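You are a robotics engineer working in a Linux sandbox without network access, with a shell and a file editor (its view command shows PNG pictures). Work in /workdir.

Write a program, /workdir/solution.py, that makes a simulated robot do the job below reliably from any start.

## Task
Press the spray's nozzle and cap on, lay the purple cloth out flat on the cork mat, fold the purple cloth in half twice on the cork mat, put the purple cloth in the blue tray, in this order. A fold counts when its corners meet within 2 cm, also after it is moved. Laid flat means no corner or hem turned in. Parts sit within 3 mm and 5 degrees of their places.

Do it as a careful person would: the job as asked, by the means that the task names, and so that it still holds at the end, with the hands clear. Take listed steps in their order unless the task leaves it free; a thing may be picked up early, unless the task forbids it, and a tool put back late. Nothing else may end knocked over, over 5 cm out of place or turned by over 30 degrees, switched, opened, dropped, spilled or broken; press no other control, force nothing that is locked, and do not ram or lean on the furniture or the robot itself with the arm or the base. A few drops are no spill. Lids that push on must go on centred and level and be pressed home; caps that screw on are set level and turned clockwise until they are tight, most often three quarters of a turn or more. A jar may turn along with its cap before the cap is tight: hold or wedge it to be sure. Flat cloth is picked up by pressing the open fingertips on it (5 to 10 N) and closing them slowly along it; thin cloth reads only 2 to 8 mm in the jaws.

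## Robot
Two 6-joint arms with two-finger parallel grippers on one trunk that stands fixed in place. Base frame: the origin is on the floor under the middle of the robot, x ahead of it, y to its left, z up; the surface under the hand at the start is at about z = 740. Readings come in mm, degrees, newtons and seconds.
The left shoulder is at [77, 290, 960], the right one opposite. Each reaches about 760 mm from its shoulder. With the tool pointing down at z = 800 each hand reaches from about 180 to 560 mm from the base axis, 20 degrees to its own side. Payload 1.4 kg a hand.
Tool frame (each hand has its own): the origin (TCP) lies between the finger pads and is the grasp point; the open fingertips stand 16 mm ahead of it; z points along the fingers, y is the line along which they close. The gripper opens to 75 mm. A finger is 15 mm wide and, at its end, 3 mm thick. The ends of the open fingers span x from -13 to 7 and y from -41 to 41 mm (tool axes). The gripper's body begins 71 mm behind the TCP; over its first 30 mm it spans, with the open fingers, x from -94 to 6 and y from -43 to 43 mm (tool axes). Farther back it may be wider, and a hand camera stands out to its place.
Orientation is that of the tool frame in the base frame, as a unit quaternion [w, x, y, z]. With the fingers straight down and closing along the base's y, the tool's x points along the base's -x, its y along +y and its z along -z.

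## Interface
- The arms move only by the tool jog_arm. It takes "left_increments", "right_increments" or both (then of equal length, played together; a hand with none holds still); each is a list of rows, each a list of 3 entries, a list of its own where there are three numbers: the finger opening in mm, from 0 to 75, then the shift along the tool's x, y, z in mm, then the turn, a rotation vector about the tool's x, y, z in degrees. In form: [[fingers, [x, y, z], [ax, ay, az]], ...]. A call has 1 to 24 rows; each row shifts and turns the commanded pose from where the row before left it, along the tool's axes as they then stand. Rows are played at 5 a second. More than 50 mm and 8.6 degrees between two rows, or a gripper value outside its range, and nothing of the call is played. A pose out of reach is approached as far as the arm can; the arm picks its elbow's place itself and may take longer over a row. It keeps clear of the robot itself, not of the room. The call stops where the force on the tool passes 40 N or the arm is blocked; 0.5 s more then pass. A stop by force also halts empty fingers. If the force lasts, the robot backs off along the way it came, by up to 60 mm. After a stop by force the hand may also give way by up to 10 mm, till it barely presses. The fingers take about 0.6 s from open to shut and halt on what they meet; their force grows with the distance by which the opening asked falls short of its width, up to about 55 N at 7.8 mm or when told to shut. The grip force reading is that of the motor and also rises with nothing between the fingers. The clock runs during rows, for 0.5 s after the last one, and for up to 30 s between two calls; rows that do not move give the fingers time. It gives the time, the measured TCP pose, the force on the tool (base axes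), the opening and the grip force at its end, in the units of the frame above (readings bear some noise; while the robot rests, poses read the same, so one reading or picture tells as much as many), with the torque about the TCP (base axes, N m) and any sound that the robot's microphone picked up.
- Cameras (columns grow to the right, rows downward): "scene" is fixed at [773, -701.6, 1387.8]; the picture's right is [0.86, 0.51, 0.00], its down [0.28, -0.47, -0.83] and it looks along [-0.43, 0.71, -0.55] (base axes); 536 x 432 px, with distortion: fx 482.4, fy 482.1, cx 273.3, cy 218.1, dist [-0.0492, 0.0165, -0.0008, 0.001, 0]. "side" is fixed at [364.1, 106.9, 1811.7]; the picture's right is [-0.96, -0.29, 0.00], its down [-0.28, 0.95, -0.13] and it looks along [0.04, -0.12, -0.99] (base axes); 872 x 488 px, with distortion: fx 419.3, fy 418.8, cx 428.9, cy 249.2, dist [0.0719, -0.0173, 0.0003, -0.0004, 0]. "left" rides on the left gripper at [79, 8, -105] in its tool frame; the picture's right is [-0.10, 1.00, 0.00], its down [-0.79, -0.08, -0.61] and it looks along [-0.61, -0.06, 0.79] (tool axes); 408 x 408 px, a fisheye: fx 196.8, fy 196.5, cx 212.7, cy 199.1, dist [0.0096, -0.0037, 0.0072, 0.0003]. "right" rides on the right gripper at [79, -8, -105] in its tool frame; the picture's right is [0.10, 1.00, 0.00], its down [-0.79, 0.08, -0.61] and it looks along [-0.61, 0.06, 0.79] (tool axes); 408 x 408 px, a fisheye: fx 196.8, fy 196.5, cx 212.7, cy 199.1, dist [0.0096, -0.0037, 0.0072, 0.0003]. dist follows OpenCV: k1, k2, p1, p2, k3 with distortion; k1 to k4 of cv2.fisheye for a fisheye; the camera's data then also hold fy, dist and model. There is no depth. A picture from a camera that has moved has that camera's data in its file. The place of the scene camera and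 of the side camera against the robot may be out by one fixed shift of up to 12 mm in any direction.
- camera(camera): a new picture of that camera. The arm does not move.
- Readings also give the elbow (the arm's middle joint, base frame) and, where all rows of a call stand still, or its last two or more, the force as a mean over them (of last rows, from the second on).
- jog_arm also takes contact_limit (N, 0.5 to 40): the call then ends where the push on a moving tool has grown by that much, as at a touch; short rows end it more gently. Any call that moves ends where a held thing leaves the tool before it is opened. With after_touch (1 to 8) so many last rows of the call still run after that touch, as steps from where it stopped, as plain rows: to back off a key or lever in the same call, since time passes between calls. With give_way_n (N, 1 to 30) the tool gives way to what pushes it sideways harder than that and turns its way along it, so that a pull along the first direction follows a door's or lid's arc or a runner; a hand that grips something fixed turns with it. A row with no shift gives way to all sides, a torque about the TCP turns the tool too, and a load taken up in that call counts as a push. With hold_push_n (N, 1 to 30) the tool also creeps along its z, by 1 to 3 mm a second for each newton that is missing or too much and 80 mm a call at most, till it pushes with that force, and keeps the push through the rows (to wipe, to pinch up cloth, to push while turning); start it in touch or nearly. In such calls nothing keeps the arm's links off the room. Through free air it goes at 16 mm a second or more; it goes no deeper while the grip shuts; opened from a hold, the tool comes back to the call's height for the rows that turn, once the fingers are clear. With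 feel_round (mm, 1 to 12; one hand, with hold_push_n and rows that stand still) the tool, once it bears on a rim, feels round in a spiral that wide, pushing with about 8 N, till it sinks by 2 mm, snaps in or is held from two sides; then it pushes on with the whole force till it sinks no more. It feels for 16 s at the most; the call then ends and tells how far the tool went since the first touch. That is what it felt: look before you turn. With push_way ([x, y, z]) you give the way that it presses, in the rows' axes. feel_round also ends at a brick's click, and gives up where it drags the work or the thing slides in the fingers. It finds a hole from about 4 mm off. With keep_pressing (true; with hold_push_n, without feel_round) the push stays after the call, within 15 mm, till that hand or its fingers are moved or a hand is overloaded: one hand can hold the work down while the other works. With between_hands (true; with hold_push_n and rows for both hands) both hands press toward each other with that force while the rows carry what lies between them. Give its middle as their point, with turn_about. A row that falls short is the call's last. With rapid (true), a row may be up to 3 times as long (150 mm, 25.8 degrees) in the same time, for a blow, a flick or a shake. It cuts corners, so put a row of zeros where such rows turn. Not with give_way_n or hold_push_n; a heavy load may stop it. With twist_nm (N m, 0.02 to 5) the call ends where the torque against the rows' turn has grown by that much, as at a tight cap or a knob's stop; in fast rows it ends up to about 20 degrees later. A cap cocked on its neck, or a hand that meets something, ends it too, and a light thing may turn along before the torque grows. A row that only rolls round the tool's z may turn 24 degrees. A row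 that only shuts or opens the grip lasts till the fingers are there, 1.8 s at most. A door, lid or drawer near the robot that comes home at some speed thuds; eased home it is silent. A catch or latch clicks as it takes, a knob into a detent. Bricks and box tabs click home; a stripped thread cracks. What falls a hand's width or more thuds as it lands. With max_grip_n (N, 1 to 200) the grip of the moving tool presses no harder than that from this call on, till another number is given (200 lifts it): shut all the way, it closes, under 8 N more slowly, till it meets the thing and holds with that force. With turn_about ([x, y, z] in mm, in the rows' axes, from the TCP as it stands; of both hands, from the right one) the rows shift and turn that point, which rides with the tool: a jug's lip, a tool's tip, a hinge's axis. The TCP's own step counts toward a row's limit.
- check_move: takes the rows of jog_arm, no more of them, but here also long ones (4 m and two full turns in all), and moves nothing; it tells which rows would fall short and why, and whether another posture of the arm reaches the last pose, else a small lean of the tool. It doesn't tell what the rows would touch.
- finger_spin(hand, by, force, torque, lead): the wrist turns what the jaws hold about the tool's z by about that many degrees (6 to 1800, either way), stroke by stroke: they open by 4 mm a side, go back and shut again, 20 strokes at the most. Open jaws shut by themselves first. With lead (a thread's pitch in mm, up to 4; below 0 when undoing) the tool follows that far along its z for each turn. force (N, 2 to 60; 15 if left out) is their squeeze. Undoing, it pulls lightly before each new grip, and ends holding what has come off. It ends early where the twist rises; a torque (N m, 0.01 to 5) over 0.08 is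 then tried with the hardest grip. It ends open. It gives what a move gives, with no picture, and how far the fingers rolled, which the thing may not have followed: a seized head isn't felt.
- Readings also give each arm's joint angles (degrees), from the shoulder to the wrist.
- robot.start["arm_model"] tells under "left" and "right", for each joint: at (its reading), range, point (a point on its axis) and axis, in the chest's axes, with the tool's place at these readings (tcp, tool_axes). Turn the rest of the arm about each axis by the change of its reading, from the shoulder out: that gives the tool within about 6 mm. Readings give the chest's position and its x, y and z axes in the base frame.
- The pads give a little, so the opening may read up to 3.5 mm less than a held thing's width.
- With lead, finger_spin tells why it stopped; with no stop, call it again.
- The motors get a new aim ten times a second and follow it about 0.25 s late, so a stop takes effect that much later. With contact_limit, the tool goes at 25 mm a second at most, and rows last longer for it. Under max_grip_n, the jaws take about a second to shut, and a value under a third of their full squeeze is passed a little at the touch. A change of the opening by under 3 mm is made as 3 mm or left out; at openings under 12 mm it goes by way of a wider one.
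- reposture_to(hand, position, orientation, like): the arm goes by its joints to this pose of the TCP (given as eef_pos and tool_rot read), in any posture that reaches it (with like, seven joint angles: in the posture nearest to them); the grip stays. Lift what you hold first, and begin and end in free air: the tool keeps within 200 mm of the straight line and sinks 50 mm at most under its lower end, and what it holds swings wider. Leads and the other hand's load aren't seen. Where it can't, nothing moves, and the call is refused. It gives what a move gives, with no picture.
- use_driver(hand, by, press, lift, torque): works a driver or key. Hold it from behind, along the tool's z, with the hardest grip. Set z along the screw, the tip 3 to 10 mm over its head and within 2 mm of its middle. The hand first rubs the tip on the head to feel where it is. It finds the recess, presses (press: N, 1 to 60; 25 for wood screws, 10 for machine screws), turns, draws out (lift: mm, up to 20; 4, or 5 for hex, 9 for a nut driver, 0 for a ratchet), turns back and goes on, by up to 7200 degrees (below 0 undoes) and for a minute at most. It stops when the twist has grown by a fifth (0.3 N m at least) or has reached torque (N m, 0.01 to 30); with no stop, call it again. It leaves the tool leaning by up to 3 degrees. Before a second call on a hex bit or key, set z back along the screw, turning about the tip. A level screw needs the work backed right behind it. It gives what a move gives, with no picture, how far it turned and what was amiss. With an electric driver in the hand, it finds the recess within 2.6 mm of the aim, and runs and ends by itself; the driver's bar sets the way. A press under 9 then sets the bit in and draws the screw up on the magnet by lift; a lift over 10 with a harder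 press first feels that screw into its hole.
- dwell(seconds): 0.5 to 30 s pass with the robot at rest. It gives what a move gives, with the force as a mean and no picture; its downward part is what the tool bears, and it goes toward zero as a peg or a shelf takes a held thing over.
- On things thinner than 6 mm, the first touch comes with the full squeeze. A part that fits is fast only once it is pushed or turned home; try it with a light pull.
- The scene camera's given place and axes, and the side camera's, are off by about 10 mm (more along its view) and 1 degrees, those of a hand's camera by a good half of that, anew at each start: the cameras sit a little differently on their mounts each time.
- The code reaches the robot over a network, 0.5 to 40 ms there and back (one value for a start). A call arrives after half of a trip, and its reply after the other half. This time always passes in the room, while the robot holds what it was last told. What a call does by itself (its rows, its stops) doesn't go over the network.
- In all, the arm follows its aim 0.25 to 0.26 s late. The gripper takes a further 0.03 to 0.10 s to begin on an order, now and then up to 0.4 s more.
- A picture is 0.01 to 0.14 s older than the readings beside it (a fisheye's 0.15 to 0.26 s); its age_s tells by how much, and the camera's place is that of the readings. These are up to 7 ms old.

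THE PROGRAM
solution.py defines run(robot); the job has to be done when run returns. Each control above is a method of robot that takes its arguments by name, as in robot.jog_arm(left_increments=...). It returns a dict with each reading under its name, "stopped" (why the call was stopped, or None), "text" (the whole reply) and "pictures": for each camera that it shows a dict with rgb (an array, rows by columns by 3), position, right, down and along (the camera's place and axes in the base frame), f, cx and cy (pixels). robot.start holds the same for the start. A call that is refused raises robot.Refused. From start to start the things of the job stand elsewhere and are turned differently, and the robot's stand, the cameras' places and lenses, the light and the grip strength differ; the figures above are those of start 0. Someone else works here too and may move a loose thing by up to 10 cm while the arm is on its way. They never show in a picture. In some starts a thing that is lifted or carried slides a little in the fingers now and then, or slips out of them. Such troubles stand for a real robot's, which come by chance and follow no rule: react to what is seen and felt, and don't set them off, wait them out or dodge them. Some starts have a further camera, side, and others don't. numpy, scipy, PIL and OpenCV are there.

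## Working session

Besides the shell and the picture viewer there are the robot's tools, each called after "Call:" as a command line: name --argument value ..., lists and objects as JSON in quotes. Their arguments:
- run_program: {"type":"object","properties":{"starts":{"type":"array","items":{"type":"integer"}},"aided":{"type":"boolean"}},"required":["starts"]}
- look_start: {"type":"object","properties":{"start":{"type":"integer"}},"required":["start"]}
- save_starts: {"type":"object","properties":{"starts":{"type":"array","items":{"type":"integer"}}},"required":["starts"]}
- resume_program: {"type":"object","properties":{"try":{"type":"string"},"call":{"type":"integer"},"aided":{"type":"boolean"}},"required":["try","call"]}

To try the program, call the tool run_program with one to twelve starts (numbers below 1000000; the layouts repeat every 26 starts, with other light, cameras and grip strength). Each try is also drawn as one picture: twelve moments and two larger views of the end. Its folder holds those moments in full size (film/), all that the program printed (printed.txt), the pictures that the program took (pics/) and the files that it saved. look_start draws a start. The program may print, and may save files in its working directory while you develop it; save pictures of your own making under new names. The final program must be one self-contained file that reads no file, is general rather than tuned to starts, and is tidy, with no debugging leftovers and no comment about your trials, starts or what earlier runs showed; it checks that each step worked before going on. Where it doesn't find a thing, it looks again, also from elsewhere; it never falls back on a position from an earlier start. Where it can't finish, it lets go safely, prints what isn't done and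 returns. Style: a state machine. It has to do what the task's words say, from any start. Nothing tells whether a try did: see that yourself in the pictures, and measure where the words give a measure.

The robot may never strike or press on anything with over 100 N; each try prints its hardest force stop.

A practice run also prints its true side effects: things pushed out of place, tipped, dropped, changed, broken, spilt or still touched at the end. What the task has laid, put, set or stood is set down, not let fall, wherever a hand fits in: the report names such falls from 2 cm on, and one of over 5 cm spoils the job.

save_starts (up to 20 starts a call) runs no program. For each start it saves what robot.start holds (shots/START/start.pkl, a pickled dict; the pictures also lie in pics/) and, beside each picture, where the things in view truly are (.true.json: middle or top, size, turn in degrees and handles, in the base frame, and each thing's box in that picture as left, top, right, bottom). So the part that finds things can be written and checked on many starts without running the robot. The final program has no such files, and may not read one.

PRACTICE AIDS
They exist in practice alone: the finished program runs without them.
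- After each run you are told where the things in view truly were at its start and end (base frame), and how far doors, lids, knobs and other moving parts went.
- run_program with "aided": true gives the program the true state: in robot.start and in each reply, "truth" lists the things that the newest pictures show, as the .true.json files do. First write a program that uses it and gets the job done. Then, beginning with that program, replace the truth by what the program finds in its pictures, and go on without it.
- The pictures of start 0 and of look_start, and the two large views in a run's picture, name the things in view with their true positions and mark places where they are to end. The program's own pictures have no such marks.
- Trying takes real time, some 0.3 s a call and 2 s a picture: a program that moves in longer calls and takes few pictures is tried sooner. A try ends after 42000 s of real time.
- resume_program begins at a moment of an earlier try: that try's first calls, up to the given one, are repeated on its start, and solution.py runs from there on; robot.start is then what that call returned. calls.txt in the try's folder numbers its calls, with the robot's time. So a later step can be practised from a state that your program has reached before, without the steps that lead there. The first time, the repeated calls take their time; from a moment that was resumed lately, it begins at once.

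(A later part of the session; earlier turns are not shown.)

```bash
cd /workdir && cat src/clothsee.py src/exp_fold3.py src/exp_job.py src/exp_base.py; cat tools/dev.sh tools/build.sh
```

```text
# ---------------------------------------------------------------- seeing the cloth

SIDE = 297.0


def purple(image):
    """How purple each pixel is, from 0 to 1."""
    red, green, blue = np.moveaxis(image / (image.sum(-1, keepdims=True) + 0.08), -1, 0)
    return np.clip(np.minimum((red + blue) / 2.0 - green, 3.0 * (np.minimum(red, blue) - green)) / 0.075, 0.0, 1.0)


def bare(image):
    """How surely each pixel shows the bench, the mat or the tray, from 0 to 1."""
    return (1.0 - purple(image)) * ((image.max(-1) > 0.55) | (image[..., 0] > 1.5 * image[..., 2] + 0.05))


class TopMap:
    """A plan of the bench at 1 mm a cell; rows run along x and columns along y."""

    def __init__(self, low, high):
        self.low = np.asarray(low, float)[:2]
        x, y = np.meshgrid(np.arange(low[0], high[0]), np.arange(low[1], high[1]), indexing="ij")
        self.xy = np.stack([x, y], -1)

    def of(self, view, image, z):
        return view.sample(image, np.dstack([self.xy, np.full(self.xy.shape[:2], z)]))


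def cloth_map(views, plan, z=MAT_Z + 2.0):
    """Cells that some view shows purple and none shows as bare bench, mat or tray."""
    cloth, ground = (np.max([plan.of(view, kind(view.image), z) for view in views], axis=0) for kind in (purple, bare))
    return (cloth > 0.5) & (ground < 0.5)


class Outline:
    """The cloth's outline on the bench, as points 1 mm apart, with its convex corners."""

    def __init__(self, mask, plan, views):
        self.mask, self.plan, self.views = mask, plan, views
        contour = max(cv2.findContours(mask.astype(np.uint8), cv2.RETR_EXTERNAL, cv2.CHAIN_APPROX_NONE)[0], key=len)
        points = ndimage.gaussian_filter1d(contour[:, 0, ::-1] + plan.low, 1.5, axis=0, mode="wrap")
        points = np.vstack([points, points[:1]])
        length = np.concatenate([[0.0], np.cumsum(norm(np.diff(points, axis=0)))])
        steps = np.arange(0.0, length[-1], 1.0)
        self.points = np.column_stack([np.interp(steps, length, column) for column in points.T] + [0 * steps + MAT_Z])
        self.area = cv2.contourArea(contour) / SIDE ** 2
        self.centre = at_height(plan.xy[mask].mean(0), MAT_Z)
        if self.turning(20).sum() < 0:
            self.points = self.points[::-1]
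        turning = self.turning(22)
        peaks = (turning == ndimage.maximum_filter1d(turning, 41, mode="wrap")) & (turning > 28.0)
        self.corners = [Corner(self, index) for index in np.flatnonzero(peaks)]

    def turning(self, reach):
        ahead = np.roll(self.points, -reach, 0) - self.points
        return wrap(heading(ahead) - heading(np.roll(ahead, reach, 0)))

    def stretch(self, first, last):
        return self.points[np.arange(first, last) % len(self.points)]


class Corner:
    """A convex corner of the outline: its point, its inner angle and the direction into the cloth."""

    def __init__(self, outline, index):
        self.index = index
        self.point = outline.points[index]
        back, ahead = outline.stretch(index - 40, index - 8)[::-1], outline.stretch(index + 8, index + 40)
        self.sides = [unit(side[16:].mean(0) - side[:16].mean(0)) for side in (back, ahead)]
        self.angle = np.degrees(np.arccos(np.clip(self.sides[0] @ self.sides[1], -1.0, 1.0)))
        self.inward = unit(unit(back.mean(0) - self.point) + unit(ahead.mean(0) - self.point))


class Quad:
    """Four straight lines fitted to an outline. The corners run anticlockwise."""

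    def __init__(self, outline):
        points = outline.points
        box = np.pad(cv2.boxPoints(cv2.minAreaRect(points[:, :2].astype(np.float32))), [(0, 0), (0, 1)], constant_values=MAT_Z)
        corners = box[np.argsort(heading(box - box.mean(0)))].astype(float)
        for _ in range(4):
            ways = np.roll(corners, -1, 0) - corners
            share = ((points[:, None] - corners) * ways).sum(-1) / norm(ways) ** 2
            off = np.cross(points[:, None] - corners, unit(ways))[..., 2]
            lines = []
            for k in range(4):
                near = (np.abs(off).argmin(1) == k) & (np.abs(share[:, k] - 0.5) < 0.42)
                slope, shift = np.polyfit(share[near, k], off[near, k], 1) if near.sum() > 20 else (0.0, 0.0)
                out = np.cross(unit(ways[k]), UP)
                lines.append((corners[k] + shift * out, ways[k] + slope * out))
            corners = np.array([p + u * np.cross(q - p, v)[2] / np.cross(u, v)[2] for (p, u), (q, v) in zip(lines[-1:] + lines, lines)])
        self.corners, self.centre = corners, corners.mean(0)
        self.ways = np.roll(corners, -1, 0) - corners
        self.sides = norm(self.ways)
        self.gaps = norm(points[:, None] - corners).min(0)
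        self.wobble = np.abs(off).min(1).max()


def reach_of(view, point, way, aside):
    """How far the cloth reaches from a point near its middle along a way, on lines moved aside by up to a vector."""
    steps = np.arange(85.0, 200.0, 0.5)
    points = point + steps[:, None] * way + np.linspace(0.0, 1.0, 7)[:, None, None] * aside
    red, _, blue = np.moveaxis(view.image, -1, 0)
    cork = view.sample((red - blue) / (red + blue + 0.05), points) > 0.12
    bench = view.sample(bare(view.image), points) > 0.85
    return float(np.median(steps[(cork | bench).argmax(1)]))


class Tray:
    """The blue tray: a square with a low rim."""

    HALF, FLOOR, RIM = 108.0, 744.0, 770.0

    def __init__(self, centre, yaw):
        self.centre, self.axes = at_height(centre, self.FLOOR), rot(2, yaw)

    @classmethod
    def find(cls, views, mat):
        """The tray, if the views together show all of it."""
        plan = TopMap(mat.centre - [250.0, 100.0, 0.0], mat.centre + [480.0, 620.0, 0.0])
        mask = np.zeros(plan.xy.shape[:2], bool)
        for view in views:
            red, green, blue = np.moveaxis(view.image / (view.image.sum(-1, keepdims=True) + 0.1), -1, 0)
            shown = ((green - red > 0.05) & (blue - green > 0.06)).astype(np.float32)
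            mask |= (plan.of(view, shown, cls.FLOOR) > 0.5) & (plan.of(view, shown, cls.RIM) > 0.5)
        patches = blobs(mask, 5000)
        if not patches:
            return None
        centre, sides, yaw = cv2.minAreaRect(plan.xy[patches[0]].astype(np.float32))
        log('   tray', np.array(centre) - mat.centre[:2], np.array(sides), yaw)
        return cls(centre, (yaw + 45.0) % 90.0 - 45.0) if np.abs(np.array(sides) - 2.0 * cls.HALF).max() < 22.0 else None

    def local(self, points):
        return ((points - self.centre) @ self.axes)[..., :2]

def at_corner(hold, e=None):
    if MATTRUE[0] is None: return ''
    C = tc(); e = hold.corner if e is None else e
    d = np.column_stack([(C - e) @ hold.way, (C - e) @ hold.side, C[:, 2] - e[2]]); return ' '.join(f'{i}:{ints(d[i])}' for i in range(4) if norm(d[i]) < 80)
def ytl(A):
    L=np.degrees(np.arcsin(A[2,1])); return yt(A)+(int(round(L)),)
def lying(tag, holds, pic=True):
    if MATTRUE[0] is None: return log('   ',tag,*[ytl(a.axes) for a in holds])
    W[0].rig.look('scene').tag = tag
    for a in holds:
        if pic and globals().get('HANDS'): a.glimpse().tag = tag
    log('   ', tag, *[f'{a.side[0]} w{a.width} {ytl(a.axes)} ' + at_corner(h) for a, h in holds.items()])
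def held(tag, holds):
    if MATTRUE[0] is None: return log('   ',tag,*[ytl(a.axes) for a in holds],round(gap(*[balls(a,*a.pose) for a in W[0].rig.arms])) if W[0] else '')
    W[0].rig.look('scene').tag = tag
    log('   ', tag, *[f'{a.side[0]} w{a.width} {ytl(a.axes)} ' + at_corner(h, tip_of(a.pose)) for a, h in holds.items()])
def both(tag, arm, hold, goal, wish):
    miss=int(angle_between(arm.axes,wish))
    if MATTRUE[0] is None: return log('   ',tag,ytl(arm.axes),miss)
    W[0].rig.look('scene').tag = tag
    log('   ', tag, f'w{arm.width}', miss, at_corner(hold, tip_of(arm.pose)), '|', at_corner(goal))

def draw(what,*a):
    if not globals().get('DRAW'): return
    v={k:random.choice(o) for k,o in DRAW.get(what,{}).items()}
    if v: PAR.update(v); log('DRAW',what,v)
PAR.update(dips=(1.3,2.4),pushes=(7.,10.),far=430.,overs=(6.,-4.),in3=26.,g3=40.,lean3=0.,fall3=(20.,0.),h3=[22,26,32,42,52,58,58,58],prof3=((110.,58.),(58.,50.),(22.,30.),(0.,14.)),hx=11.,lean1=15.,pre=20.,depth1=21.,depth2=20.,fall2=(20.,30.),
  arc2=[[(20,65,.98,-5,5,-5),(45,90,.98,-20,10,-10)],[(70,75,.98,-35,15,-15),(90,58,.98,-45,20,-15)],[(110,50,.98,-45,25,-15)],[(130,46,.98,-35,30,-15)],[(150,42,.98,-22,35,-15)],[(168,32,.99,-8,40,-15),(180,14,1.,0,40,-15)]])
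def stack(tag,arm):
    if MATTRUE[0] is None: return log('   ',tag,ytl(arm.axes))
    W[0].rig.look('scene').tag=tag; C=tc(); (a,b),(c,d)=LAST['prs']; C=C[[a,b,d,c]]
    log('   ',tag,f'w{arm.width}',ytl(arm.axes),'grip',ints(C[3]-tip_of(arm.pose)),'DAB-C',*[ints(p-C[3]) for p in C[:3]],'max',int(norm(C[:,None]-C).max()))

PAR.update(how3='stroke',more2=2.,fine=(20.,36.),overs=(6.,2.))
def closeups(q,tag):
    rig=W[0].rig
    if not globals().get('CLOSE') or tag=='look': return
    todo=[]
    if tag=='fold1' and q.sides.min()<175: todo=[(vec(1,1,0),45.,55.),(vec(1,-1,0),-45.,55.)]
    if tag in('fold2','tray') and q.sides.max()<200: todo=[(vec(1,-1,0),b,e) for b,e in ((-45.,45.),(-100.,45.),(-70.,75.))]
    for d,b,e in todo:
        p=q.corners[(q.corners@d).argmax()]
        try: v=eye_on(rig,p-10*d,b,e)
        except Failed as x: v=None
        if v is None: log('   no closeup',b,e); continue
        v.tag='close_'+tag; v.mount=(q.corners,p); w=v.origin-p; log('   closeup',tag,int(heading(w)),int(np.degrees(np.arcsin(unit(w)[2]))),int(norm(w)))
    if todo:
        glide(rig,{a:home(a) for a in rig.arms}); v=rig.look('scene'); v.tag='far_'+tag; v.mount=(q.corners,p)
PAR.update(lean2=40.,sink1=6.)
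def tw(n): return world(T(n)['centre'])
def st(tag,*names):
    if MATTRUE[0] is None: return
    log('   ',tag,[(n,tw(n).round(1).tolist(),T(n).get('yaw'),T(n).get('tilt')) for n in names if any(n in k for k in W[0].truth)])
def misalign(arm,held,bottle):
    if MATTRUE[0] is None: return
    believed=arm.point+arm.axes@held.centre-bottle.centre; true=tw(held.name)-tw('bottle')+UP*13.5
    e=true-believed; a=unit(np.cross(arm.axes[:,1],UP))
    log('   MISALIGN ahead',round(e@a,1),'side',round(e@arm.axes[:,1],1),'z',round(e[2],1),yt(arm.axes))
def print(*a): log('PRINT',*a)
def experiment(w,rig,extra):
    G=globals()
    if rig is None: job=Job(w); w.rig=job.rig; name='calibrate'
    else: job,name=extra
    name=(rig and G.get('FORCE')) or name
    state=getattr(job,name); next_variant()
    if rig is not None and getattr(job,'bottle',None) is None and not job.loose: job.bottle=Bottle(tw('bottle')-UP*13.5)
    if not hasattr(job.rig,'tray'): job.rig.tray=None
    if rig is not None: job.recheck=job.look_at_cloth if job.rig.tray else job.locate_tray
    for a in job.rig.arms: a.__dict__.setdefault('empty',SHUT)
    if G.get('SHUTS') and rig is None:
        for i in range(99):
            try: os.mkdir(f'/tmp/var_{TAG}_s{i}'); G['SHUT']=SHUTS[i%len(SHUTS)]; log('SHUT',SHUT); break
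            except FileExistsError: pass
    if not hasattr(job,'seen'):
        job.seen=survey(job.rig) if not job.loose and name not in('look_at_cloth','fold_second') else None
    now=lambda: getattr(job.rig,'reply',{'t':0})['t']
    try:
        while state and state.__name__ not in STOP and now()<G.get('TMAX',400):
            log('STATE',state.__name__,now())
            try: state=state()
            except (Failed,w.Refused) as e:
                log('FAILED',e); state=None if G.get('NOREC') else job.recover
            if state and state.__name__=='find_parts' and G.get('NOSPRAY'):
                job.loose=[]; job.bottle=Bottle(tw('bottle')-UP*13.5); state=job.locate_tray
            if state and state.__name__=='finish' and G.get('LOOP'): log('DONE',now()); job.visits={}; state=job.start_over('again',job.open_square)
            if state and G.get('LOOP') and MATTRUE[0] is not None:
                if state.__name__=='take_end' and LAST.get('m1',0)>20: state=job.start_over('miss1',job.open_strip)
                if state.__name__=='stow_cloth' and LAST.get('m2',0)>36: state=job.start_over('miss2',job.open_square)
            if state and state.__name__ in CHECK: checkpoint(state.__name__,(job,state.__name__))
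    except GiveUp as e: job.stand_down(e)
    log('END',now(),job.visits)
import random
def tc(): return np.array([world(c) for c in T('cloth')['own_corners']])
def yt(A): return int(heading(-A[:,0])),int(round(np.degrees(np.arcsin(-A[2,0]))))
def spy(tag):
    if MATTRUE[0] is None or not globals().get('SPY'): return
    W[0].rig.look('scene').tag=tag; log('   spy',tag,[(int(norm(tc()-tip_of(a.pose)).argmin()),ints(min(tc()-tip_of(a.pose),key=norm)),a.width) for a in W[0].rig.arms],ints(tc()))
LAST={}
import random
def LEAN():
    LAST['lean']=random.choice(globals().get('LEANS',[0.,25.])); return LAST['lean']
def before():
    if MATTRUE[0] is not None: LAST['before']=tc()
def px(plan,p): return tuple(np.int32(np.array(plan.xy.shape[:2])-1-(np.asarray(p)[:2]-plan.low))[::-1].tolist())
def save_top():
    im=LAST['im']; plan=LAST['plan']; c=LAST['c']
    u,v=px(plan,c); u=int(np.clip(u,240,im.shape[1]-240)); v=int(np.clip(v,220,im.shape[0]-220))
    out=im[v-220:v+220,u-240:u+240].copy()
    cv2.putText(out,LAST['text'],(5,432),0,.7,(0,255,255),2); cv2.imwrite(LAST['file'],out)
def mark(tips,unlike):
    for p in tips.values(): cv2.circle(LAST['im'],px(LAST['plan'],p),9,(0,255,0),2)
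    LAST['text']+=f' u{unlike:.0f}'; save_top()
    if MATTRUE[0] is not None: log('   choose',round(unlike),[(int(norm(tc()-p).argmin()),int(norm(tc()-p).min())) for p in tips.values()])
def show(o,q,tag):
    plan=o.plan; view=o.views[0]
    im=np.clip(plan.of(view,view.image,745)[::-1,::-1,::-1]*190,0,255).astype(np.uint8).copy()
    for p in o.points[::4]: cv2.circle(im,px(plan,p),0,(0,255,255),-1)
    for k in o.corners: cv2.putText(im,str(int(k.angle)),px(plan,k.point-k.inward*16),0,.55,(255,255,255),1)
    text=f'{tag} a{o.area:.2f}'
    log('   QUAD',tag,'area',round(o.area,3),'sides',q.sides,'gaps',q.gaps,'wob',round(q.wobble,1))
    if MATTRUE[0] is not None:
        C=tc(); t=T('cloth'); text+=f" o{t['lies_open']}"
        for i,p in enumerate(C):
            cv2.circle(im,px(plan,p),4,(0,0,255),-1);cv2.putText(im,f'{i}:{int(p[2]-743)}',px(plan,p+[-16,0,0]),0,.55,(0,0,255),1)
        log('   TRUE',tag,t['lies_open'],'top',t['top_z'],'sides',norm(C-np.roll(C,-1,0)).round(),'z',(C[:,2]-743).round())
        if tag=='fold1' and 'before' in LAST:
            B=LAST['before']; far=np.argsort(-B[:,0]); prs=[(i,min(far[2:],key=lambda j:abs(B[j,1]-B[i,1]))) for i in sorted(far[:2],key=lambda i:-B[i,1])]
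            LAST['m1']=max(norm(C[i]-C[j]) for i,j in prs); LAST['prs']=prs; log('   MISS1',ints(prs),[ints(C[i]-C[j]) for i,j in prs])
            text+=' m'+str([int(norm(C[i]-C[j])) for i,j in prs])
        if tag in('fold2','tray') and 'prs' in LAST:
            (a,b),(c,d)=LAST['prs']; m=int(norm(C[:,None]-C).max())
            log('   MISS2',tag,'max',m,'first',[ints(C[i]-C[j]) for i,j in LAST['prs']],'second',[ints(C[i]-C[j]) for i,j in ((c,a),(d,b))])
            text+=f' m{m}'; LAST['m2']=m
    LAST.update(im=im,plan=plan,text=text,c=o.centre,file=f'top_{NCALL[0]:04d}.png'); save_top()
    for v in o.views: v.tag='survey_'+tag
    closeups(q,tag)
PAR=dict(want1=0.,want2=0.,g3=0.,short=170.,long=30.,quarter=180.,skew=0.,taut=0,ease=-3.)
PROFS=dict(old=[(35.,30.),(0.,14.)],high=[(24.,75.),(7.,32.),(0.,12.)])
BASE=dict(jaws='t',jw=.3,depth=26.,open=44.,prof=PROFS['high'],ease=-3.)
PAR.update(BASE)
def draw(what,good=True):
    c=random.choice; v={}
    if not globals().get('DRAW'): return
    if what=='spread':
        PAR.update(BASE)
        if good:
            v=dict(c([dict(jaws='t',depth=26.,open=44.),dict(jaws='t',depth=20.,open=36.),dict(jaws='y',depth=24.,open=38.,jw=1.),dict(jaws='r',depth=26.,open=40.,jw=1.)]),p=c(['old','high','high']),ease=c([-8.,-3.]))
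            PAR['prof']=PROFS[v['p']]
    if what=='fold1': v=dict(taut=c([0,-3.]),ease=-3.,want1=c([0.,4.]))
    if what=='fold2': v=dict(skew=c([0.,8.,16.]),want2=4.)
    PAR.update(v); log('DRAW',what,v)
def ints(a): return str(np.round(a).astype(int).tolist()).replace(' ','')
def truehalves(arm,way):
    if MATTRUE[0] is None: return ''
    d=tc()-tip_of(arm.pose); return ints(d@way)+ints(d@np.cross(way,UP))
def rel(tag,arms,way,wish):
    if MATTRUE[0] is None or not globals().get('SPY'): return
    v=W[0].rig.look('scene'); v.tag=tag; d=tc()-at_height(np.mean([tip_of(a.pose) for a in arms],0),743)
    log('   ',tag,int(angle_between(arms[0].axes,wish)),'along',ints(d@way),'out',ints(d@np.cross(way,UP)),'z',ints(d[:,2]),'w',[a.width for a in arms])
def closeup(arm,point,yaw,tag):
    pts=at_height(point,787.)+45*np.stack([np.cos(np.radians(YAWS)),np.sin(np.radians(YAWS)),0*YAWS],-1)
    cost=np.abs(wrap(YAWS-yaw))+2*np.abs(TILTS-20)+strain(arm,pts,POSTURES,(0.,60.)); k=cost.argmin()
    if cost[k]>1000: return log('   no closeup')
    other=[a for a in arm.rig.arms if a is not arm][0]
    glide(arm.rig,{arm:(pts[k]+UP*70,POSTURES[k]),other:home(other)}); arm.move(pts[k],POSTURES[k]); v=arm.look(); v.tag='close_'+tag; arm.shift(UP*70)
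def closeups(q,tag):
    rig=W[0].rig
    if not globals().get('CLOSE'): return
    if tag=='fold1' and q.sides.min()<175:
        closeup(rig.left,q.corners[(q.corners@vec(1,1,0)).argmax()],-120,tag); closeup(rig.right,q.corners[(q.corners@vec(1,-1,0)).argmax()],120,tag)
    if tag=='fold2' and q.sides.max()<190:
        closeup(rig.right,q.corners[(q.corners@vec(1,-1,0)).argmax()],120,tag)
def next_variant():
    for i,v in enumerate(globals().get('VARIANTS',[])):
        try: os.mkdir(f'/tmp/var_{TAG}_{i}')
        except FileExistsError: continue
        PAR.update(v); log('VARIANT',v); return
def tag(v,t): v.tag=t
#!/bin/bash
# usage: dev.sh "python settings"   (dev build of the state machine)
cd /workdir; (cat src/kin.py src/view.py src/calib.py src/arm.py src/plan.py src/parts.py src/spray.py src/clothsee.py src/cloth.py src/fold.py src/job.py src/main.py src/dev.py src/exp_base.py src/exp_job.py src/exp_fold3.py $EXTRA; echo "STOP=();CHECK=()"; echo "$1") > solution.py; python3 -m py_compile solution.py
#!/bin/bash
# usage: build.sh exp_file   (dev build)
cd /workdir; cat src/kin.py src/view.py src/calib.py src/arm.py $(for f in $EXTRA; do echo src/$f.py; done) src/dev.py src/exp_base.py $1 > solution.py; python3 -m py_compile solution.py
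```

```bash
cd /workdir && ls runs | tail -30 | tr '\n' ' '; echo; cat tools/res.sh; tools/res.sh 'MISS2' 094 093 092 091 090 | cut -c1-220 | head -40; cat src/exp_edge.py; cat src/dev.py | head -100
```

```text
087_start3 088_start3 089_start3 090_start3 091_start3 092_start3 093_start0 093_start1 093_start10 093_start11 093_start13 093_start2 093_start4 093_start5 093_start6 093_start7 093_start8 093_start9 094_start0 094_start1 094_start10 094_start13 094_start16 094_start18 094_start2 094_start20 094_start23 094_start3 094_start6 094_start9 
#!/bin/bash
# res.sh regex RUN..
p=$1; shift; for r in "$@"; do grep -hE "$p" /workdir/runs/${r}*/dev.txt | cut -c7-175 | sed 's/^ *//'; done
MISS2 fold2 max 44 first ['[-21,6,16]', '[-28,-7,0]'] second ['[9,15,-13]', '[16,28,3]']
MISS2 fold2 max 48 first ['[-5,42,15]', '[-14,-25,1]'] second ['[-13,-19,-15]', '[-4,48,-1]']
MISS2 fold2 max 31 first ['[-4,28,3]', '[-18,-17,1]'] second ['[-7,-23,-21]', '[7,22,-19]']
MISS2 tray max 35 first ['[4,35,6]', '[-16,-20,1]'] second ['[-14,-25,-20]', '[6,30,-15]']
MISS2 fold2 max 66 first ['[-11,21,3]', '[-50,-26,0]'] second ['[2,4,-16]', '[41,51,-13]']
MISS2 fold2 max 26 first ['[-5,15,13]', '[-5,-20,-1]'] second ['[-3,-9,-20]', '[-3,26,-6]']
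MISS2 tray max 37 first ['[-1,24,15]', '[-2,-20,1]'] second ['[7,-7,-12]', '[8,37,2]']
MISS2 fold2 max 236 first ['[13,225,-22]', '[-39,-5,-1]'] second ['[-35,-234,0]', '[17,-4,-21]']
MISS2 fold2 max 35 first ['[-20,4,2]', '[-21,-12,0]'] second ['[-2,-23,-23]', '[-1,-7,-21]']
MISS2 tray max 47 first ['[-1,11,15]', '[-26,-1,-2]'] second ['[-35,-19,-25]', '[-10,-7,-8]']
MISS2 fold2 max 26 first ['[-8,24,8]', '[-8,-16,4]'] second ['[4,-23,-10]', '[4,17,-6]']
MISS2 tray max 44 first ['[-3,32,6]', '[-11,-15,7]'] second ['[-14,-42,-2]', '[-6,5,-3]']
MISS2 fold2 max 19 first ['[-2,8,5]', '[5,3,1]'] second ['[3,-12,-11]', '[-4,-7,-7]']
MISS2 tray max 37 first ['[2,17,8]', '[-8,-12,4]'] second ['[-15,-33,-9]', '[-5,-4,-5]']
MISS2 tray max 19 first ['[7,2,1]', '[-14,-9,-3]'] second ['[-10,3,-11]', '[11,14,-7]']
MISS2 fold2 max 17 first ['[6,1,2]', '[-6,-6,-2]'] second ['[-2,0,-16]', '[10,7,-12]']
MISS2 tray max 28 first ['[20,20,-2]', '[-4,-9,-5]'] second ['[-12,-18,-11]', '[12,11,-8]']
MISS2 fold2 max 22 first ['[1,4,-1]', '[-7,-7,-4]'] second ['[2,8,-8]', '[10,19,-5]']

def fold_first(self):
    rig, quad = self.rig, Quad(self.seen)
    for far in (0, 1):
        holds = {arm: Hold(quad, along(-90.0 * arm.kin.sign), along(180.), PAR['ins']) if far else Hold(quad, along(0.), along(-90.0 * arm.kin.sign), PAR['ins']) for arm in rig.arms}
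        for h in holds.values(): h.DEPTH = PAR['dep']
        take(rig, self.seen, holds, 1)
        rise(rig, rig.arms, UP * 8.)
        let_fall(rig, {a: -h.way for a, h in holds.items()}, 30., 0.)
        lying('curled', holds, False)
Job.fold_first = fold_first
import types,pickle,os,io,builtins,traceback
np.set_printoptions(precision=1,suppress=True,linewidth=160)
_log=open('dev.txt','w')
NCALL=[0];CALLS=[]
def log(*a):
    builtins.print(f'[{NCALL[0]}]',*[np.round(x,2) if isinstance(x,float) else x for x in a],file=_log,flush=True)
class Wrap:
    def __init__(s,robot): s.r=robot;s.start=robot.start;s.Refused=robot.Refused;s.truth={};s.note(robot.start);s.pics=[];s.rig=None
    def note(s,r):
        for t in r.get('truth') or []:
            if 'centre' in t or t['name'] not in s.truth: s.truth[t['name']]=t
    def __getattr__(s,n):
        def f(**k):
            r=getattr(s.r,n)(**k);NCALL[0]+=1;s.note(r)
            if n!='camera': CALLS.append((NCALL[0],n,k,{a:b for a,b in r.items() if a not in('pictures','truth','text')}))
            if r.get('stopped'): log('STOP',n,r['stopped'])
            for l in r.get('text','').split('\n'):
                if l and not l.startswith(('t:','left_','right_','chest','left joints','right joints','stopped in row','stops so far','hardest press')) and n!='camera': log('TEXT',l[:300])
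            return r
        return f
SHOTS=[]
_View=View
class View(_View):
    def __init__(s,p):
        super().__init__(p); s.pic=p; s.n=NCALL[0]; s.tag=''
        w=W[0]
        if w is not None:
            s.truth=dict(w.truth)
            if w.rig is not None and w.rig.mat is not None: s.arms={a.side:(a.pose,a.width,a.q,a.model.camera_mount()) for a in w.rig.arms}
        SHOTS.append(s)
        if len(SHOTS)>12: SHOTS[-12]=types.SimpleNamespace(**{k:v for k,v in SHOTS[-12].__dict__.items() if k!='image' and (k!='pic' or SHOTS[-12].tag or globals().get('ALLSHOTS'))})
W=[None]
def dump():
    rig=W[0].rig
    pickle.dump(({a:b for a,b in W[0].start.items() if a not in('pictures','truth','text')},CALLS),open('calls.pkl','wb'))
    pickle.dump(dict(mat=(rig.mat.centre,rig.mat.axes) if rig and rig.mat else None,shots=[{k:v for k,v in s.__dict__.items() if k in('pic','n','tag','truth','arms','origin','axes','mount')} for s in SHOTS if s.tag or globals().get('ALLSHOTS')]),open('shots.pkl','wb'))
def T(name):
    return [t for n,t in W[0].truth.items() if name in n][0]
def world(p):
    m=W[0].rig.mat
    return m.centre+(np.array(p,float)-MATTRUE[0])@m.axes.T
MATTRUE=[None]
class _P(pickle.Pickler):
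    def persistent_id(s,o): return 'robot' if o is W[0] else None
    def reducer_override(s,o):
        if isinstance(o,type) and globals().get(o.__name__) is o and o.__name__ in MINE: return _cls,(o.__name__,)
        return NotImplemented
def _cls(n): return globals()[n]
def _enc(o,seen):
    if o is W[0]: return ('@robot',)
    if isinstance(o,type): return ('@cls',o.__name__)
    if type(o).__name__ in MINE:
        if id(o) in seen: return ('@ref',id(o))
        seen.add(id(o)); return ('@obj',type(o).__name__,id(o),_enc({k:v for k,v in o.__dict__.items() if k not in('reply','pic','truth','seen','arms0','recheck')},seen))
    if isinstance(o,dict): return ('@dict',[(_enc(k,seen),_enc(v,seen)) for k,v in o.items()])
    if isinstance(o,list): return [_enc(v,seen) for v in o]
    if isinstance(o,tuple): return ('@tup',[_enc(v,seen) for v in o])
    return o
def _dec(o,seen):
    if isinstance(o,list): return [_dec(v,seen) for v in o]
    if isinstance(o,tuple):
        if o[0]=='@robot': return W[0]
        if o[0]=='@cls': return globals()[o[1]]
        if o[0]=='@ref': return seen[o[1]]
        if o[0]=='@tup': return tuple(_dec(v,seen) for v in o[1])
        if o[0]=='@dict': return {_dec(k,seen):_dec(v,seen) for k,v in o[1]}
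        x=seen[o[2]]=object.__new__(globals()[o[1]]);x.__dict__.update(_dec(o[3],seen));return x
    return o
class _Mine:
    def __contains__(s,n): return isinstance(globals().get(n),type) and getattr(globals()[n],'__module__','')==Rig.__module__ and n!='Wrap'
MINE=_Mine()
def checkpoint(name,extra=None):
    rig=W[0].rig
    rig.left.play([None])
    W[0].truth['@last']={k:v for k,v in LAST.items() if k in('prs','before')}
    pickle.dump((_enc((rig,extra),set()),NCALL[0],MATTRUE[0],W[0].truth),open(f'ck_{rig.reply["t"]:.1f}.pkl','wb'))
    log('CHECKPOINT',name,'t',rig.reply['t'],'call',NCALL[0])
def begin(robot):
    W[0]=w=Wrap(robot)
    if robot.start['t']>0:
        import glob
        fs=sorted(glob.glob(f'/workdir/runs/*/ck_{robot.start["t"]:.1f}.pkl'))
        for f in fs[::-1]:
            st,NCALL[0],MATTRUE[0],tr=pickle.load(open(f,'rb'))
            rig,extra=_dec(st,{})
            if norm(rig.right.kin.forward(rig.right.q)[0]-robot.start['right_eef_pos'])<1.5: break
        else: raise SystemExit('no checkpoint '+str(fs))
        w.truth={**tr,**w.truth};LAST.update(tr.get('@last',{}));w.rig=rig;[a.resync(False) for a in rig.arms];rig.reply=robot.start
        return rig,extra
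    if 'cork mat' in w.truth: MATTRUE[0]=np.array(w.truth['cork mat']['top'])
    return None,None
def run(robot):
    rig,extra=begin(robot)
    try: experiment(W[0],rig,extra)
    except Exception:
        log(traceback.format_exc()); builtins.print('EXC',traceback.format_exc()[-100:])
    finally: dump()
```

```bash
cd /workdir && cat src/arm.py src/plan.py
```

```text
# ---------------------------------------------------------------- arms

class Failed(Exception):
    """A step did not work; the message says what was seen or felt."""


class GiveUp(Exception):
    """The job cannot be finished; the message says why."""


def path(start, end, step=30.0, turn=7.0):
    """Evenly spaced poses on the straight way from one pose to another, without the first."""
    spin = to_rotvec(start[1].T @ end[1])
    count = int(np.ceil(max(1.0, norm(end[0] - start[0]) / step, norm(spin) / turn)))
    return [(start[0] + (end[0] - start[0]) * k / count, start[1] @ from_rotvec(spin * k / count))
            for k in range(1, count + 1)]


class Arm:
    """One arm. Its point and axes are the true pose of the tool, as far as the model knows it."""

    LINK_GIVE = vec(0.04, 0.04, 0.05, 0.5, 0.7, 0.7)
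    MOTOR_GIVE = vec(0.15, 0.125, 0.125, 1.8, 2.2, 2.5)

    def __init__(self, rig, side, start):
        self.rig, self.side = rig, side
        self.kin = Kinematics(start["arm_model"][side], start["chest position"])
        self.read(start)
        camera = View(start["pictures"][side])
        point, axes = self.aim = self.kin.forward(self.q)
        self.model = TrueArm(self.kin, (axes.T @ (camera.origin - point), axes.T @ camera.axes))
        self.grip = min(self.width, OPEN)
        self.held, self.unloaded = None, []

    def read(self, reply):
        angles = np.delete(np.array(reply[self.side + "_joint angles"], float), 2)
        self.q = self.kin.inverse(np.array(reply[self.side + "_eef_pos"], float), self.kin.forward(angles)[1])
        if np.abs(self.q - angles).max() > 1.0:
            self.q = angles
        self.width = reply[self.side + "_grip_width"]
        self.force = np.array(reply.get(self.side + "_mean force") or reply[self.side + "_ft_force"], float)

    @property
    def pose(self):
        return self.model.tool(self.q)

    @property
    def point(self):
        return self.pose[0]

    @property
    def axes(self):
        return self.pose[1]

    @property
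    def aimed(self):
        """The true pose that the motors are told to hold."""
        return self.model.tool(self.kin.inverse(*self.aim))

    def resync(self, lost, exact=False):
        """Keep the notion of the commanded pose near the measured one: stops and limits change it."""
        point, axes = self.kin.forward(self.q)
        miss, turn = point - self.aim[0], to_rotvec(self.aim[1].T @ axes)
        share = 1.0 if lost else 0.0 if exact else 1.0 if norm(miss) > 20.0 or norm(turn) > 6.0 else 0.15
        self.aim = self.aim[0] + share * miss, self.aim[1] @ from_rotvec(share * turn)

    def margin(self, point, axes):
        return self.kin.margin(self.model.joints(point, axes))

    def rows(self, poses, grips):
        """Rows that take the commanded pose through true poses, and the commanded pose after each."""
        rows, aims = [], [self.aim]
        for pose, grip in zip(poses, grips):
            point, axes = aims[-1]
            goal = aims[-1] if pose is None else self.kin.forward(self.model.joints(*pose))
            shift, turn = axes.T @ (goal[0] - point), to_rotvec(axes.T @ goal[1])
            shift, turn = shift / max(1.0, norm(shift) / 49.0), turn / max(1.0, norm(turn) / 8.5)
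            rows.append([float(np.clip(grip, 0.0, OPEN)), shift.tolist(), turn.tolist()])
            aims.append((point + axes @ shift, axes @ from_rotvec(turn)))
        return rows, aims[1:]

    def play(self, poses, grips=None, **options):
        return self.rig.play({self: poses}, None if grips is None else {self: grips}, **options)

    def move(self, point, axes=None, step=30.0, grip=None, **options):
        start = self.aimed
        poses = path(start, (np.asarray(point, float), start[1] if axes is None else axes), step)
        return self.play(poses, None if grip is None else [grip] * len(poses), **options)

    def shift(self, by, **options):
        return self.move(self.aimed[0] + by, **options)

    def sink(self, goal, axes, most=3.0, step=2.5, onward=False):
        """Go straight down to a point in short steps, or till the push passes most (N), gives way or something snaps.

        Under a push the soft joints would swing the tool aside, so the command leads against that.
        It starts in free air unless it goes onward from a touch. Returns the push, the height and whether it snapped."""
        self.unloaded = self.unloaded if onward else []
        point, push, peak, snapped = self.point, 3.0 * onward, 0.0, False
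        for _ in range(70):
            give = vec(0.0, 0.0, -np.clip(point[2] - goal[2], 0.5, step), 0.0, 0.0, 0.0)
            if push:
                give = self.kin.deflection(self.q, self.LINK_GIVE + self.MOTOR_GIVE)
                give *= -min(3.0, 4.0 / give[2])
            lean = to_rotvec(axes @ self.axes.T) - self.kin.deflection(self.q, self.LINK_GIVE)[3:] * push
            lean *= 0.25 * (norm(lean) > 1.5)
            aside = at_height(goal - point, 0.0) * (0.8 if push else 0.45)
            aimed = self.aimed
            stopped = self.play([(aimed[0] + give[:3] + aside, from_rotvec(give[3:] + lean) @ aimed[1]), None, None], exact=True)
            recent = self.unloaded[-8:] or [self.force[2]]
            push = self.force[2] - np.median(recent)
            if push < np.clip(np.ptp(recent) + 1.5, 3.0, 6.0):
                self.unloaded.append(self.force[2])
                push = 0.0
            point = self.point + self.kin.deflection(self.q, self.LINK_GIVE)[:3] * push
            peak, snapped = max(peak, push), "snap" in str(self.rig.reply.get("heard"))
            log('      sink', round(push, 1), point - goal, self.force, snapped)
            if snapped or stopped or push > most or peak > max(push + 6.0, 9.0) or point[2] < goal[2] + 0.4:
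                break
            if push and norm((point - goal)[:2]) > 7.0:
                break
        return push, point[2], snapped

    def fingers(self, opening, rows=1, **options):
        openings = np.linspace(min(self.width, OPEN), opening, rows + 1)[1:]
        return self.play([None] * rows, openings, **options)

    def glimpse(self):
        """The hand camera's view, placed by the arm's model alone: best for seeing things against the hand."""
        self.play([None] * 2)
        view = View(self.rig.picture(self.side))
        view.origin, view.axes = self.model.camera(self.q)
        return view

    def look(self):
        """The hand camera's view, placed by the mat. A view from a new posture also refines the model."""
        view = self.glimpse()
        if all(np.abs(pose[0] - self.q).max() > 5.0 for pose in self.model.poses):
            self.model.learn(view, self.q, self.width, self.rig.mat)
        view.origin, view.axes = self.model.camera(self.q)
        self.rig.mat.locate(view, (0.25, 1.5))
        return view


class Rig:
    """The robot: both arms and the fixed cameras."""

    def __init__(self, robot):
        self.robot = robot
        self.left, self.right = self.arms = [Arm(self, side, robot.start) for side in ("left", "right")]
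        self.fixed = {name: None for name in ("scene", "side") if name in robot.start["pictures"]}
        self.mat = self.tray = None
        self.posts = {}

    def picture(self, name):
        return self.robot.camera(camera=name)["pictures"][name]

    def look(self, name):
        """A fixed camera's view, placed by the mat the first time that it shows the mat well."""
        view = View(self.picture(name))
        if self.fixed[name] is not None:
            view.origin, view.axes = self.fixed[name]
        elif self.mat.locate(view, (1.0, 15.0)) is not None:
            self.fixed[name] = view.origin, view.axes
        view.placed = self.fixed[name] is not None
        return view

    def play(self, poses, grips=None, exact=False, **options):
        """Play poses (None: stay) and openings for one arm or both. Returns why it stopped, if it did."""
        grips = grips or {}
        count = max(len(p) for p in poses.values())
        plans = {}
        for arm, way in poses.items():
            openings = list(grips.get(arm, [arm.grip]))
            plans[arm] = arm.rows(list(way) + [None] * (count - len(way)), openings + openings[-1:] * count)
        for first in range(0, count, 24):
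            rows = {arm.side + "_increments": plan[0][first:first + 24] for arm, plan in plans.items()}
            self.reply = self.robot.jog_arm(**rows, **options)
            for arm in self.arms:
                arm.read(self.reply)
            for arm, (played, aims) in plans.items():
                last = min(first + 24, count) - 1
                arm.grip, arm.aim = played[last][0], aims[last]
                arm.resync(bool(self.reply["stopped"]) or "hold_push_n" in options, exact)
            if self.reply["stopped"]:
                return self.reply["stopped"]
        return None


# ---------------------------------------------------------------- choosing postures

PAD = vec(2.0, 0.0, 16.0)
HAND_BALLS = np.array([[-14, 20, -25, 14], [-40, 22, -55, 20], [-76, 34, -90, 22], [-20, 34, -90, 22],
                       [-26, 72, -118, 18], [-66, 58, -118, 18]], float)
HAND_BALLS = np.vstack([HAND_BALLS, HAND_BALLS * [1, -1, 1, 1],
                        [[-44, 0, -150, 48], [-52, 0, -200, 64], [40, 0, -135, 14], [80, 0, -104, 22]]])
BALL_RADII = np.concatenate([HAND_BALLS[:, 3], [40.0, 36.0, 36.0, 36.0, 50.0, 62.0]])
ARM_RADII = BALL_RADII + np.concatenate([np.zeros(len(HAND_BALLS)), [34.0, 22.0, 8.0, 0.0, 0.0, 0.0]])
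CHEST_X, CHEST_TOP = 165.0, 960.0
# Room round the mat that is not the job's (low and high corner): wall, parts board, repair stand, leaflet.
KEEP_OUT = np.array([[[-900, 480, 0], [900, 900, 2000]], [[-85, -500, 0], [135, -328, 757]],
                     [[-85, -900, 0], [135, -500, 782]], [[162, -900, 0], [360, -353, 1005]]], float)
YAWS, TILTS = (grid.ravel() for grid in np.meshgrid(np.arange(-180.0, 180.0, 7.5), np.arange(-20.0, 76.0, 5.0)))
POSTURES = tool_axes(YAWS, TILTS)
EASINGS = np.array([from_rotvec([x, y, 0.0]) @ rot(2, z) for x in range(-70, 71, 10) for y in range(-70, 71, 10)
                    for z in (-90, -65, -45, -30, -15, 0, 15, 30, 45, 65, 90) if np.hypot(x, y) < 75.0])


def angle_between(a, b):
    return np.degrees(np.arccos(np.clip(((a * b).sum((-1, -2)) - 1.0) / 2.0, -1.0, 1.0)))


def halfway(a, b):
    """The postures midway between others."""
    left, _, right = np.linalg.svd(a + b)
    return left @ right


def lowest_tip(axes):
    """How far the fingertips reach below the TCP."""
    return -axes[..., 2, 2] * 16.0 + np.maximum(-axes[..., 2, 0] * 7.0, axes[..., 2, 0] * 13.0)


def tip_pose(tip, axes, pad=PAD):
    """The pose that puts a spot of the pads over a point and the fingertips' lowest corner at its height."""
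    point = tip - axes @ pad
    point[..., 2] = tip[..., 2] + lowest_tip(axes)
    return point, axes


def tip_of(pose):
    return at_height(pose[0] + pose[1] @ PAD, pose[0][2] - lowest_tip(pose[1]))


def balls(arm, point, axes):
    """Centres of balls that cover the hand and the forearm."""
    _, elbow, wrist, hand = arm.kin.chain(arm.kin.inverse(point, axes))[:4]
    links = [elbow + (wrist - elbow) * share for share in (0.0, 0.25, 0.5, 0.75, 1.0)] + [(wrist + hand) / 2]
    return np.concatenate([point[..., None, :] + HAND_BALLS[:, :3] @ np.swapaxes(axes, -1, -2), np.stack(links, -2)], -2)


def gap(first, second):
    """The least distance between two sets of balls."""
    squares = (first ** 2).sum(-1)[..., None] + (second ** 2).sum(-1)[..., None, :] - 2.0 * first @ np.swapaxes(second, -1, -2)
    return (np.sqrt(np.abs(squares)) - ARM_RADII[:, None] - ARM_RADII).min((-1, -2))


def headroom(centres, rig, posts=None):
    """The least distance of balls from the bench, the chest, the room kept out of, the tray's rim and upright posts."""
    x, y, z = np.moveaxis(centres, -1, 0)
    chest = np.hypot(np.maximum(x - CHEST_X, 0.0), np.maximum(z - CHEST_TOP, 0.0))
    room = np.minimum(z - TABLE_Z, chest)
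    local = np.concatenate([rig.mat.local(centres), z[..., None]], -1)
    for low, high in KEEP_OUT:
        room = np.minimum(room, norm(np.maximum(np.maximum(low - local, local - high), 0.0)))
    if rig.tray is not None:
        beside = np.abs(np.abs(rig.tray.local(centres)).max(-1) - Tray.HALF)
        room = np.minimum(room, np.hypot(np.maximum(beside - 3.0, 0.0), np.maximum(z - Tray.RIM, 0.0)))
    for place, radius, top in (rig.posts if posts is None else posts).values():
        beside = np.maximum(norm(centres[..., :2] - place[:2]) - radius, 0.0)
        room = np.minimum(room, np.hypot(beside, np.maximum(z - top, 0.0)))
    return (room - BALL_RADII).min(-1)


def strain(arm, point, axes, lifts=(0.0,), spare=3.0, posts=None):
    """A cost for what poses lack of reach and room, also when lifted; 1000 or more if they cannot be taken."""
    cost = 0.0
    for lift in lifts:
        margin = arm.margin(point + UP * lift, axes)
        room = headroom(balls(arm, point + UP * lift, axes), arm.rig, posts)
        cost = cost + 1000.0 * (margin < spare) + 4.0 * np.maximum(8.0 - margin, 0.0)
        cost = cost + 1000.0 * (room < 2.0) + 2.0 * np.maximum(12.0 - room, 0.0)
    return cost


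def best_postures(tips, options, costs, lifts=(0.0,)):
    """The cheapest of each arm's options for its fingertips' spot that keep the arms apart, and the cost of them all."""
    arms = list(tips)
    costs = [costs[arm] + strain(arm, *tip_pose(tips[arm], options[arm]), lifts) for arm in arms]
    order = [np.argsort(cost)[:150] for cost in costs]
    if len(arms) == 1:
        return {arms[0]: options[arms[0]][order[0][0]]}, costs[0].min()
    first, second = (balls(arm, *tip_pose(tips[arm], options[arm][best])) for arm, best in zip(arms, order))
    apart = gap(first[:, None], second[None])
    total = costs[0][order[0]][:, None] + costs[1][order[1]] + 1000.0 * (apart < 30.0) + 4.0 * np.maximum(60.0 - apart, 0.0)
    picks = np.unravel_index(total.argmin(), total.shape)
    return {arm: options[arm][best[pick]] for arm, best, pick in zip(arms, order, picks)}, total.min()


def home(arm):
    """A pose at the arm's own side, clear of the work."""
    return vec(300.0, 290.0 * arm.kin.sign, 1030.0), tool_axes(0.0, 5.0)


def joint_ways(ends, step=35.0):
    """Poses for each arm between two sets of joint angles, in equal numbers of rows, kept from dipping to the bench."""
    for count in range(1, 200):
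        ways = {arm: arm.model.tool(a + (b - a) * np.linspace(0, 1, count + 1)[:, None]) for arm, (a, b) in ends.items()}
        if all(norm(np.diff(points, axis=0)).max() < step and angle_between(axes[1:], axes[:-1]).max() < 7.5
               for points, axes in ways.values()):
            break
    for points, _ in ways.values():
        points[:, 2] = np.maximum(points[:, 2], min(points[0, 2], points[-1, 2], MAT_Z + 110.0))
    return ways


def glide(rig, goals, grips=None):
    """Move hands through free air by their joints, by the shortest route that keeps them clear."""
    now = {arm: arm.kin.inverse(*arm.aim) for arm in rig.arms}
    end = {arm: arm.model.joints(*goals[arm]) if arm in goals else now[arm] for arm in rig.arms}
    rest = {arm: arm.model.joints(*home(arm)) for arm in rig.arms}
    stops = {arm: [(now[arm], now[arm]), (end[arm], end[arm]), (now[arm], end[arm])]
             + [(rest[arm], rest[arm]), (rest[arm], end[arm]), (now[arm], rest[arm])] * (arm in goals) for arm in rig.arms}
    routes = [[now, end]] + [[now, *({rig.left: a, rig.right: b} for a, b in zip(left, right)), end]
                             for left in stops[rig.left] for right in stops[rig.right]]
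    best = None
    for route in sorted(routes, key=lambda r: sum(max(np.abs(a[arm] - b[arm]).max() for arm in a) for a, b in zip(r, r[1:]))):
        legs = [joint_ways({arm: (a[arm], b[arm]) for arm in a}) for a, b in zip(route, route[1:])
                if any(a[arm] is not b[arm] for arm in a)]
        if not legs:
            return None
        ways = {arm: [np.concatenate([leg[arm][k][1:] for leg in legs]) for k in (0, 1)] for arm in rig.arms}
        covers = [balls(arm, *ways[arm]) for arm in rig.arms]
        room = np.min([gap(*covers) - 35.0] + [headroom(cover, rig) for arm, cover in zip(rig.arms, covers) if arm in goals], 0)
        lack = min(15.0, room[0], room[-1]) - 1.0 - room.min()
        if best is None or lack < best[0]:
            best = lack, ways
        if lack <= 0.0:
            break
    if best[0] > 15.0:
        raise Failed("there is no clear way for the arms")
    return rig.play({arm: list(zip(*best[1][arm])) for arm in goals}, grips)


def plan_carry(starts, ways, wishes, step=22.0):
    """Poses that lead fingertips along ways together, each hand as near as it can be to the axes wished for, and their cost."""
    last, poses, worst = starts, {arm: [] for arm in ways}, 0.0
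    for k in range(len(next(iter(ways.values())))):
        tips = {arm: way[k] for arm, way in ways.items()}
        options = {arm: EASINGS @ wishes[arm][k] for arm in ways}
        costs = {arm: angle_between(EASINGS, np.eye(3)) + angle_between(options[arm], last[arm][1]) ** 2 / 60.0 for arm in ways}
        postures, cost = best_postures(tips, options, costs)
        goals, worst = {arm: tip_pose(tips[arm], postures[arm]) for arm in ways}, max(worst, cost)
        count = max(len(path(last[arm], goals[arm], step)) for arm in ways)
        for arm in ways:
            start, spin = tip_of(last[arm]), to_rotvec(last[arm][1].T @ postures[arm])
            poses[arm] += [tip_pose(start + (tips[arm] - start) * share, last[arm][1] @ from_rotvec(spin * share))
                           for share in np.arange(1, count + 1) / count]
        last = goals
    return poses, worst
```

```bash
cd /workdir && for r in 053 054 055 056 067 068 069 072 073 074 075; do echo "== $r"; grep -hE "VARIANT|rake|taken|lifted|RES|TRY" runs/${r}*/dev.txt | cut -c7-200 | sed 's/^ *//' | head -14; done 2>/dev/null | cut -c1-190
```

```text
== 053
taken [('l', (-117, 35), 2.2, []), ('r', (61, 38), 1.1, [(0, '[0,-5,11]'), (1, '[-8,16,18]')])] all [[2,-55,12],[-6,-34,19],[251,-80,3],[265,-72,8]]
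== 054
taken [('l', (-117, 40), 2.0, []), ('r', (60, 41), 2.2, [(1, '[-1,-12,14]'), (0, '[-17,-19,12]')])] all [[-17,-60,13],[-1,-54,15],[255,-87,1],[269,-80,8]]
== 055
== 056
== 067
VARIANT {'g2c': (24.0, 20.0)}
taken l w7.0 (-1, 14) 0:[-9,-19,1] 1:[-5,-10,9] r w1.7 (-3, 14) 2:[-4,-14,19] 3:[-9,-21,3]
lifted l w1.7 (0, 14) 0:[-10,-16,1] 1:[-2,-9,6] r w1.7 (-3, 14) 2:[-2,-12,15] 3:[-12,-18,-29]
taken l w3.9 (-1, 14) 0:[-4,-16,17] 1:[-3,-14,19] r w3.4 (-2, 15) 2:[-1,-24,8] 3:[-2,-21,2]
lifted l w2.2 (-1, 14) 0:[-3,-14,14] 1:[-2,-13,15] r w1.7 (-2, 15) 2:[-1,-23,4] 3:[-13,-23,-29]
== 068
VARIANT {'g2c': (31.0, 20.0)}
taken l w2.8 (-1, 14) 0:[-4,-12,15] 1:[-5,2,17] r w7.6 (-3, 14) 2:[-2,-14,18] 3:[-7,-19,2]
lifted l w2.8 (0, 15) 0:[-2,-10,13] 1:[-2,3,14] r w1.7 (-3, 14) 2:[-1,-15,14] 3:[-21,-19,-29]
taken l w5.3 (-1, 15) 0:[-3,-13,16] 1:[-4,1,19] r w6.2 (-2, 14) 2:[-1,-21,17] 3:[-10,-22,3]
lifted l w2.8 (-1, 15) 0:[-3,-13,14] 1:[-3,2,16] r w2.0 (-2, 14) 2:[-2,-23,8] 3:[-8,-19,-10]
== 069
VARIANT {'g2c': (24.0, 20.0), 'dips': (0, 3.6), 'push': 12.0}
taken l w8.4 (0, 14) 0:[-8,-23,3] 1:[-6,-13,8] r w5.0 (-3, 14) 2:[-4,-15,19] 3:[-9,-21,3]
lifted l w1.7 (0, 15) 0:[-10,-21,-28] 1:[-1,-11,3] r w1.7 (-3, 14) 2:[-1,-14,15] 3:[-13,-18,-29]
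taken l w6.7 (0, 14) 0:[-13,-22,2] 1:[-5,-18,7] r w3.6 (-3, 14) 2:[-4,-18,19] 3:[-7,-23,4]
lifted l w1.7 (-1, 15) 0:[-13,-21,-30] 1:[-1,-17,4] r w1.7 (-3, 15) 2:[-2,-15,15] 3:[-13,-24,-28]
== 072
VARIANT {'g2c': (26.0, 18.0)}
lifted l w2.2 (-1, 15) 0:[-21,-14,-31] 1:[-2,4,1] r w2.0 (-2, 15) 2:[-1,-11,15] 3:[-14,-16,-29]
lifted l w2.5 (-2, 15) 0:[-26,-17,-31] 1:[-1,1,1] r w1.7 (-1, 16) 2:[-2,-19,12] 3:[-16,-19,-30]
== 073
VARIANT {'g2c': (32.0, 18.0)}
lifted l w2.8 (-1, 15) 0:[-2,-12,12] 1:[-2,-3,9] r w1.7 (-2, 15) 2:[-1,-16,14] 3:[-18,-21,-28]
lifted l w3.1 (-2, 15) 0:[-2,-11,12] 1:[-3,1,16] r w2.0 (-1, 15) 2:[-1,-18,18] 3:[-9,-23,-7]
== 074
VARIANT {'g2c': (26.0, 18.0), 'dips': (0, 1.7)}
lifted l w3.1 (-1, 16) 0:[-11,-8,3] 1:[-1,-4,0] r w1.7 (-2, 15) 2:[-1,-10,12] 3:[-14,-12,-30]
lifted l w2.5 (-3, 16) 0:[-2,-17,10] 1:[-1,-4,25] r w1.7 (-1, 15) 2:[-2,-12,14] 3:[-19,-17,-31]
== 075
VARIANT {'g2c': (27.0, 18.0), 'rake_up': 7.0}
lifted l w2.2 (0, 17) 0:[-21,-13,-31] 1:[0,7,19] r w2.5 (-2, 16) 2:[0,-9,16] 3:[0,5,-4]
lifted l w2.0 (-1, 16) 0:[-15,-22,-31] 1:[-1,8,20] r w2.8 (-2, 16) 2:[0,-17,10] 3:[-1,-4,-4]
```

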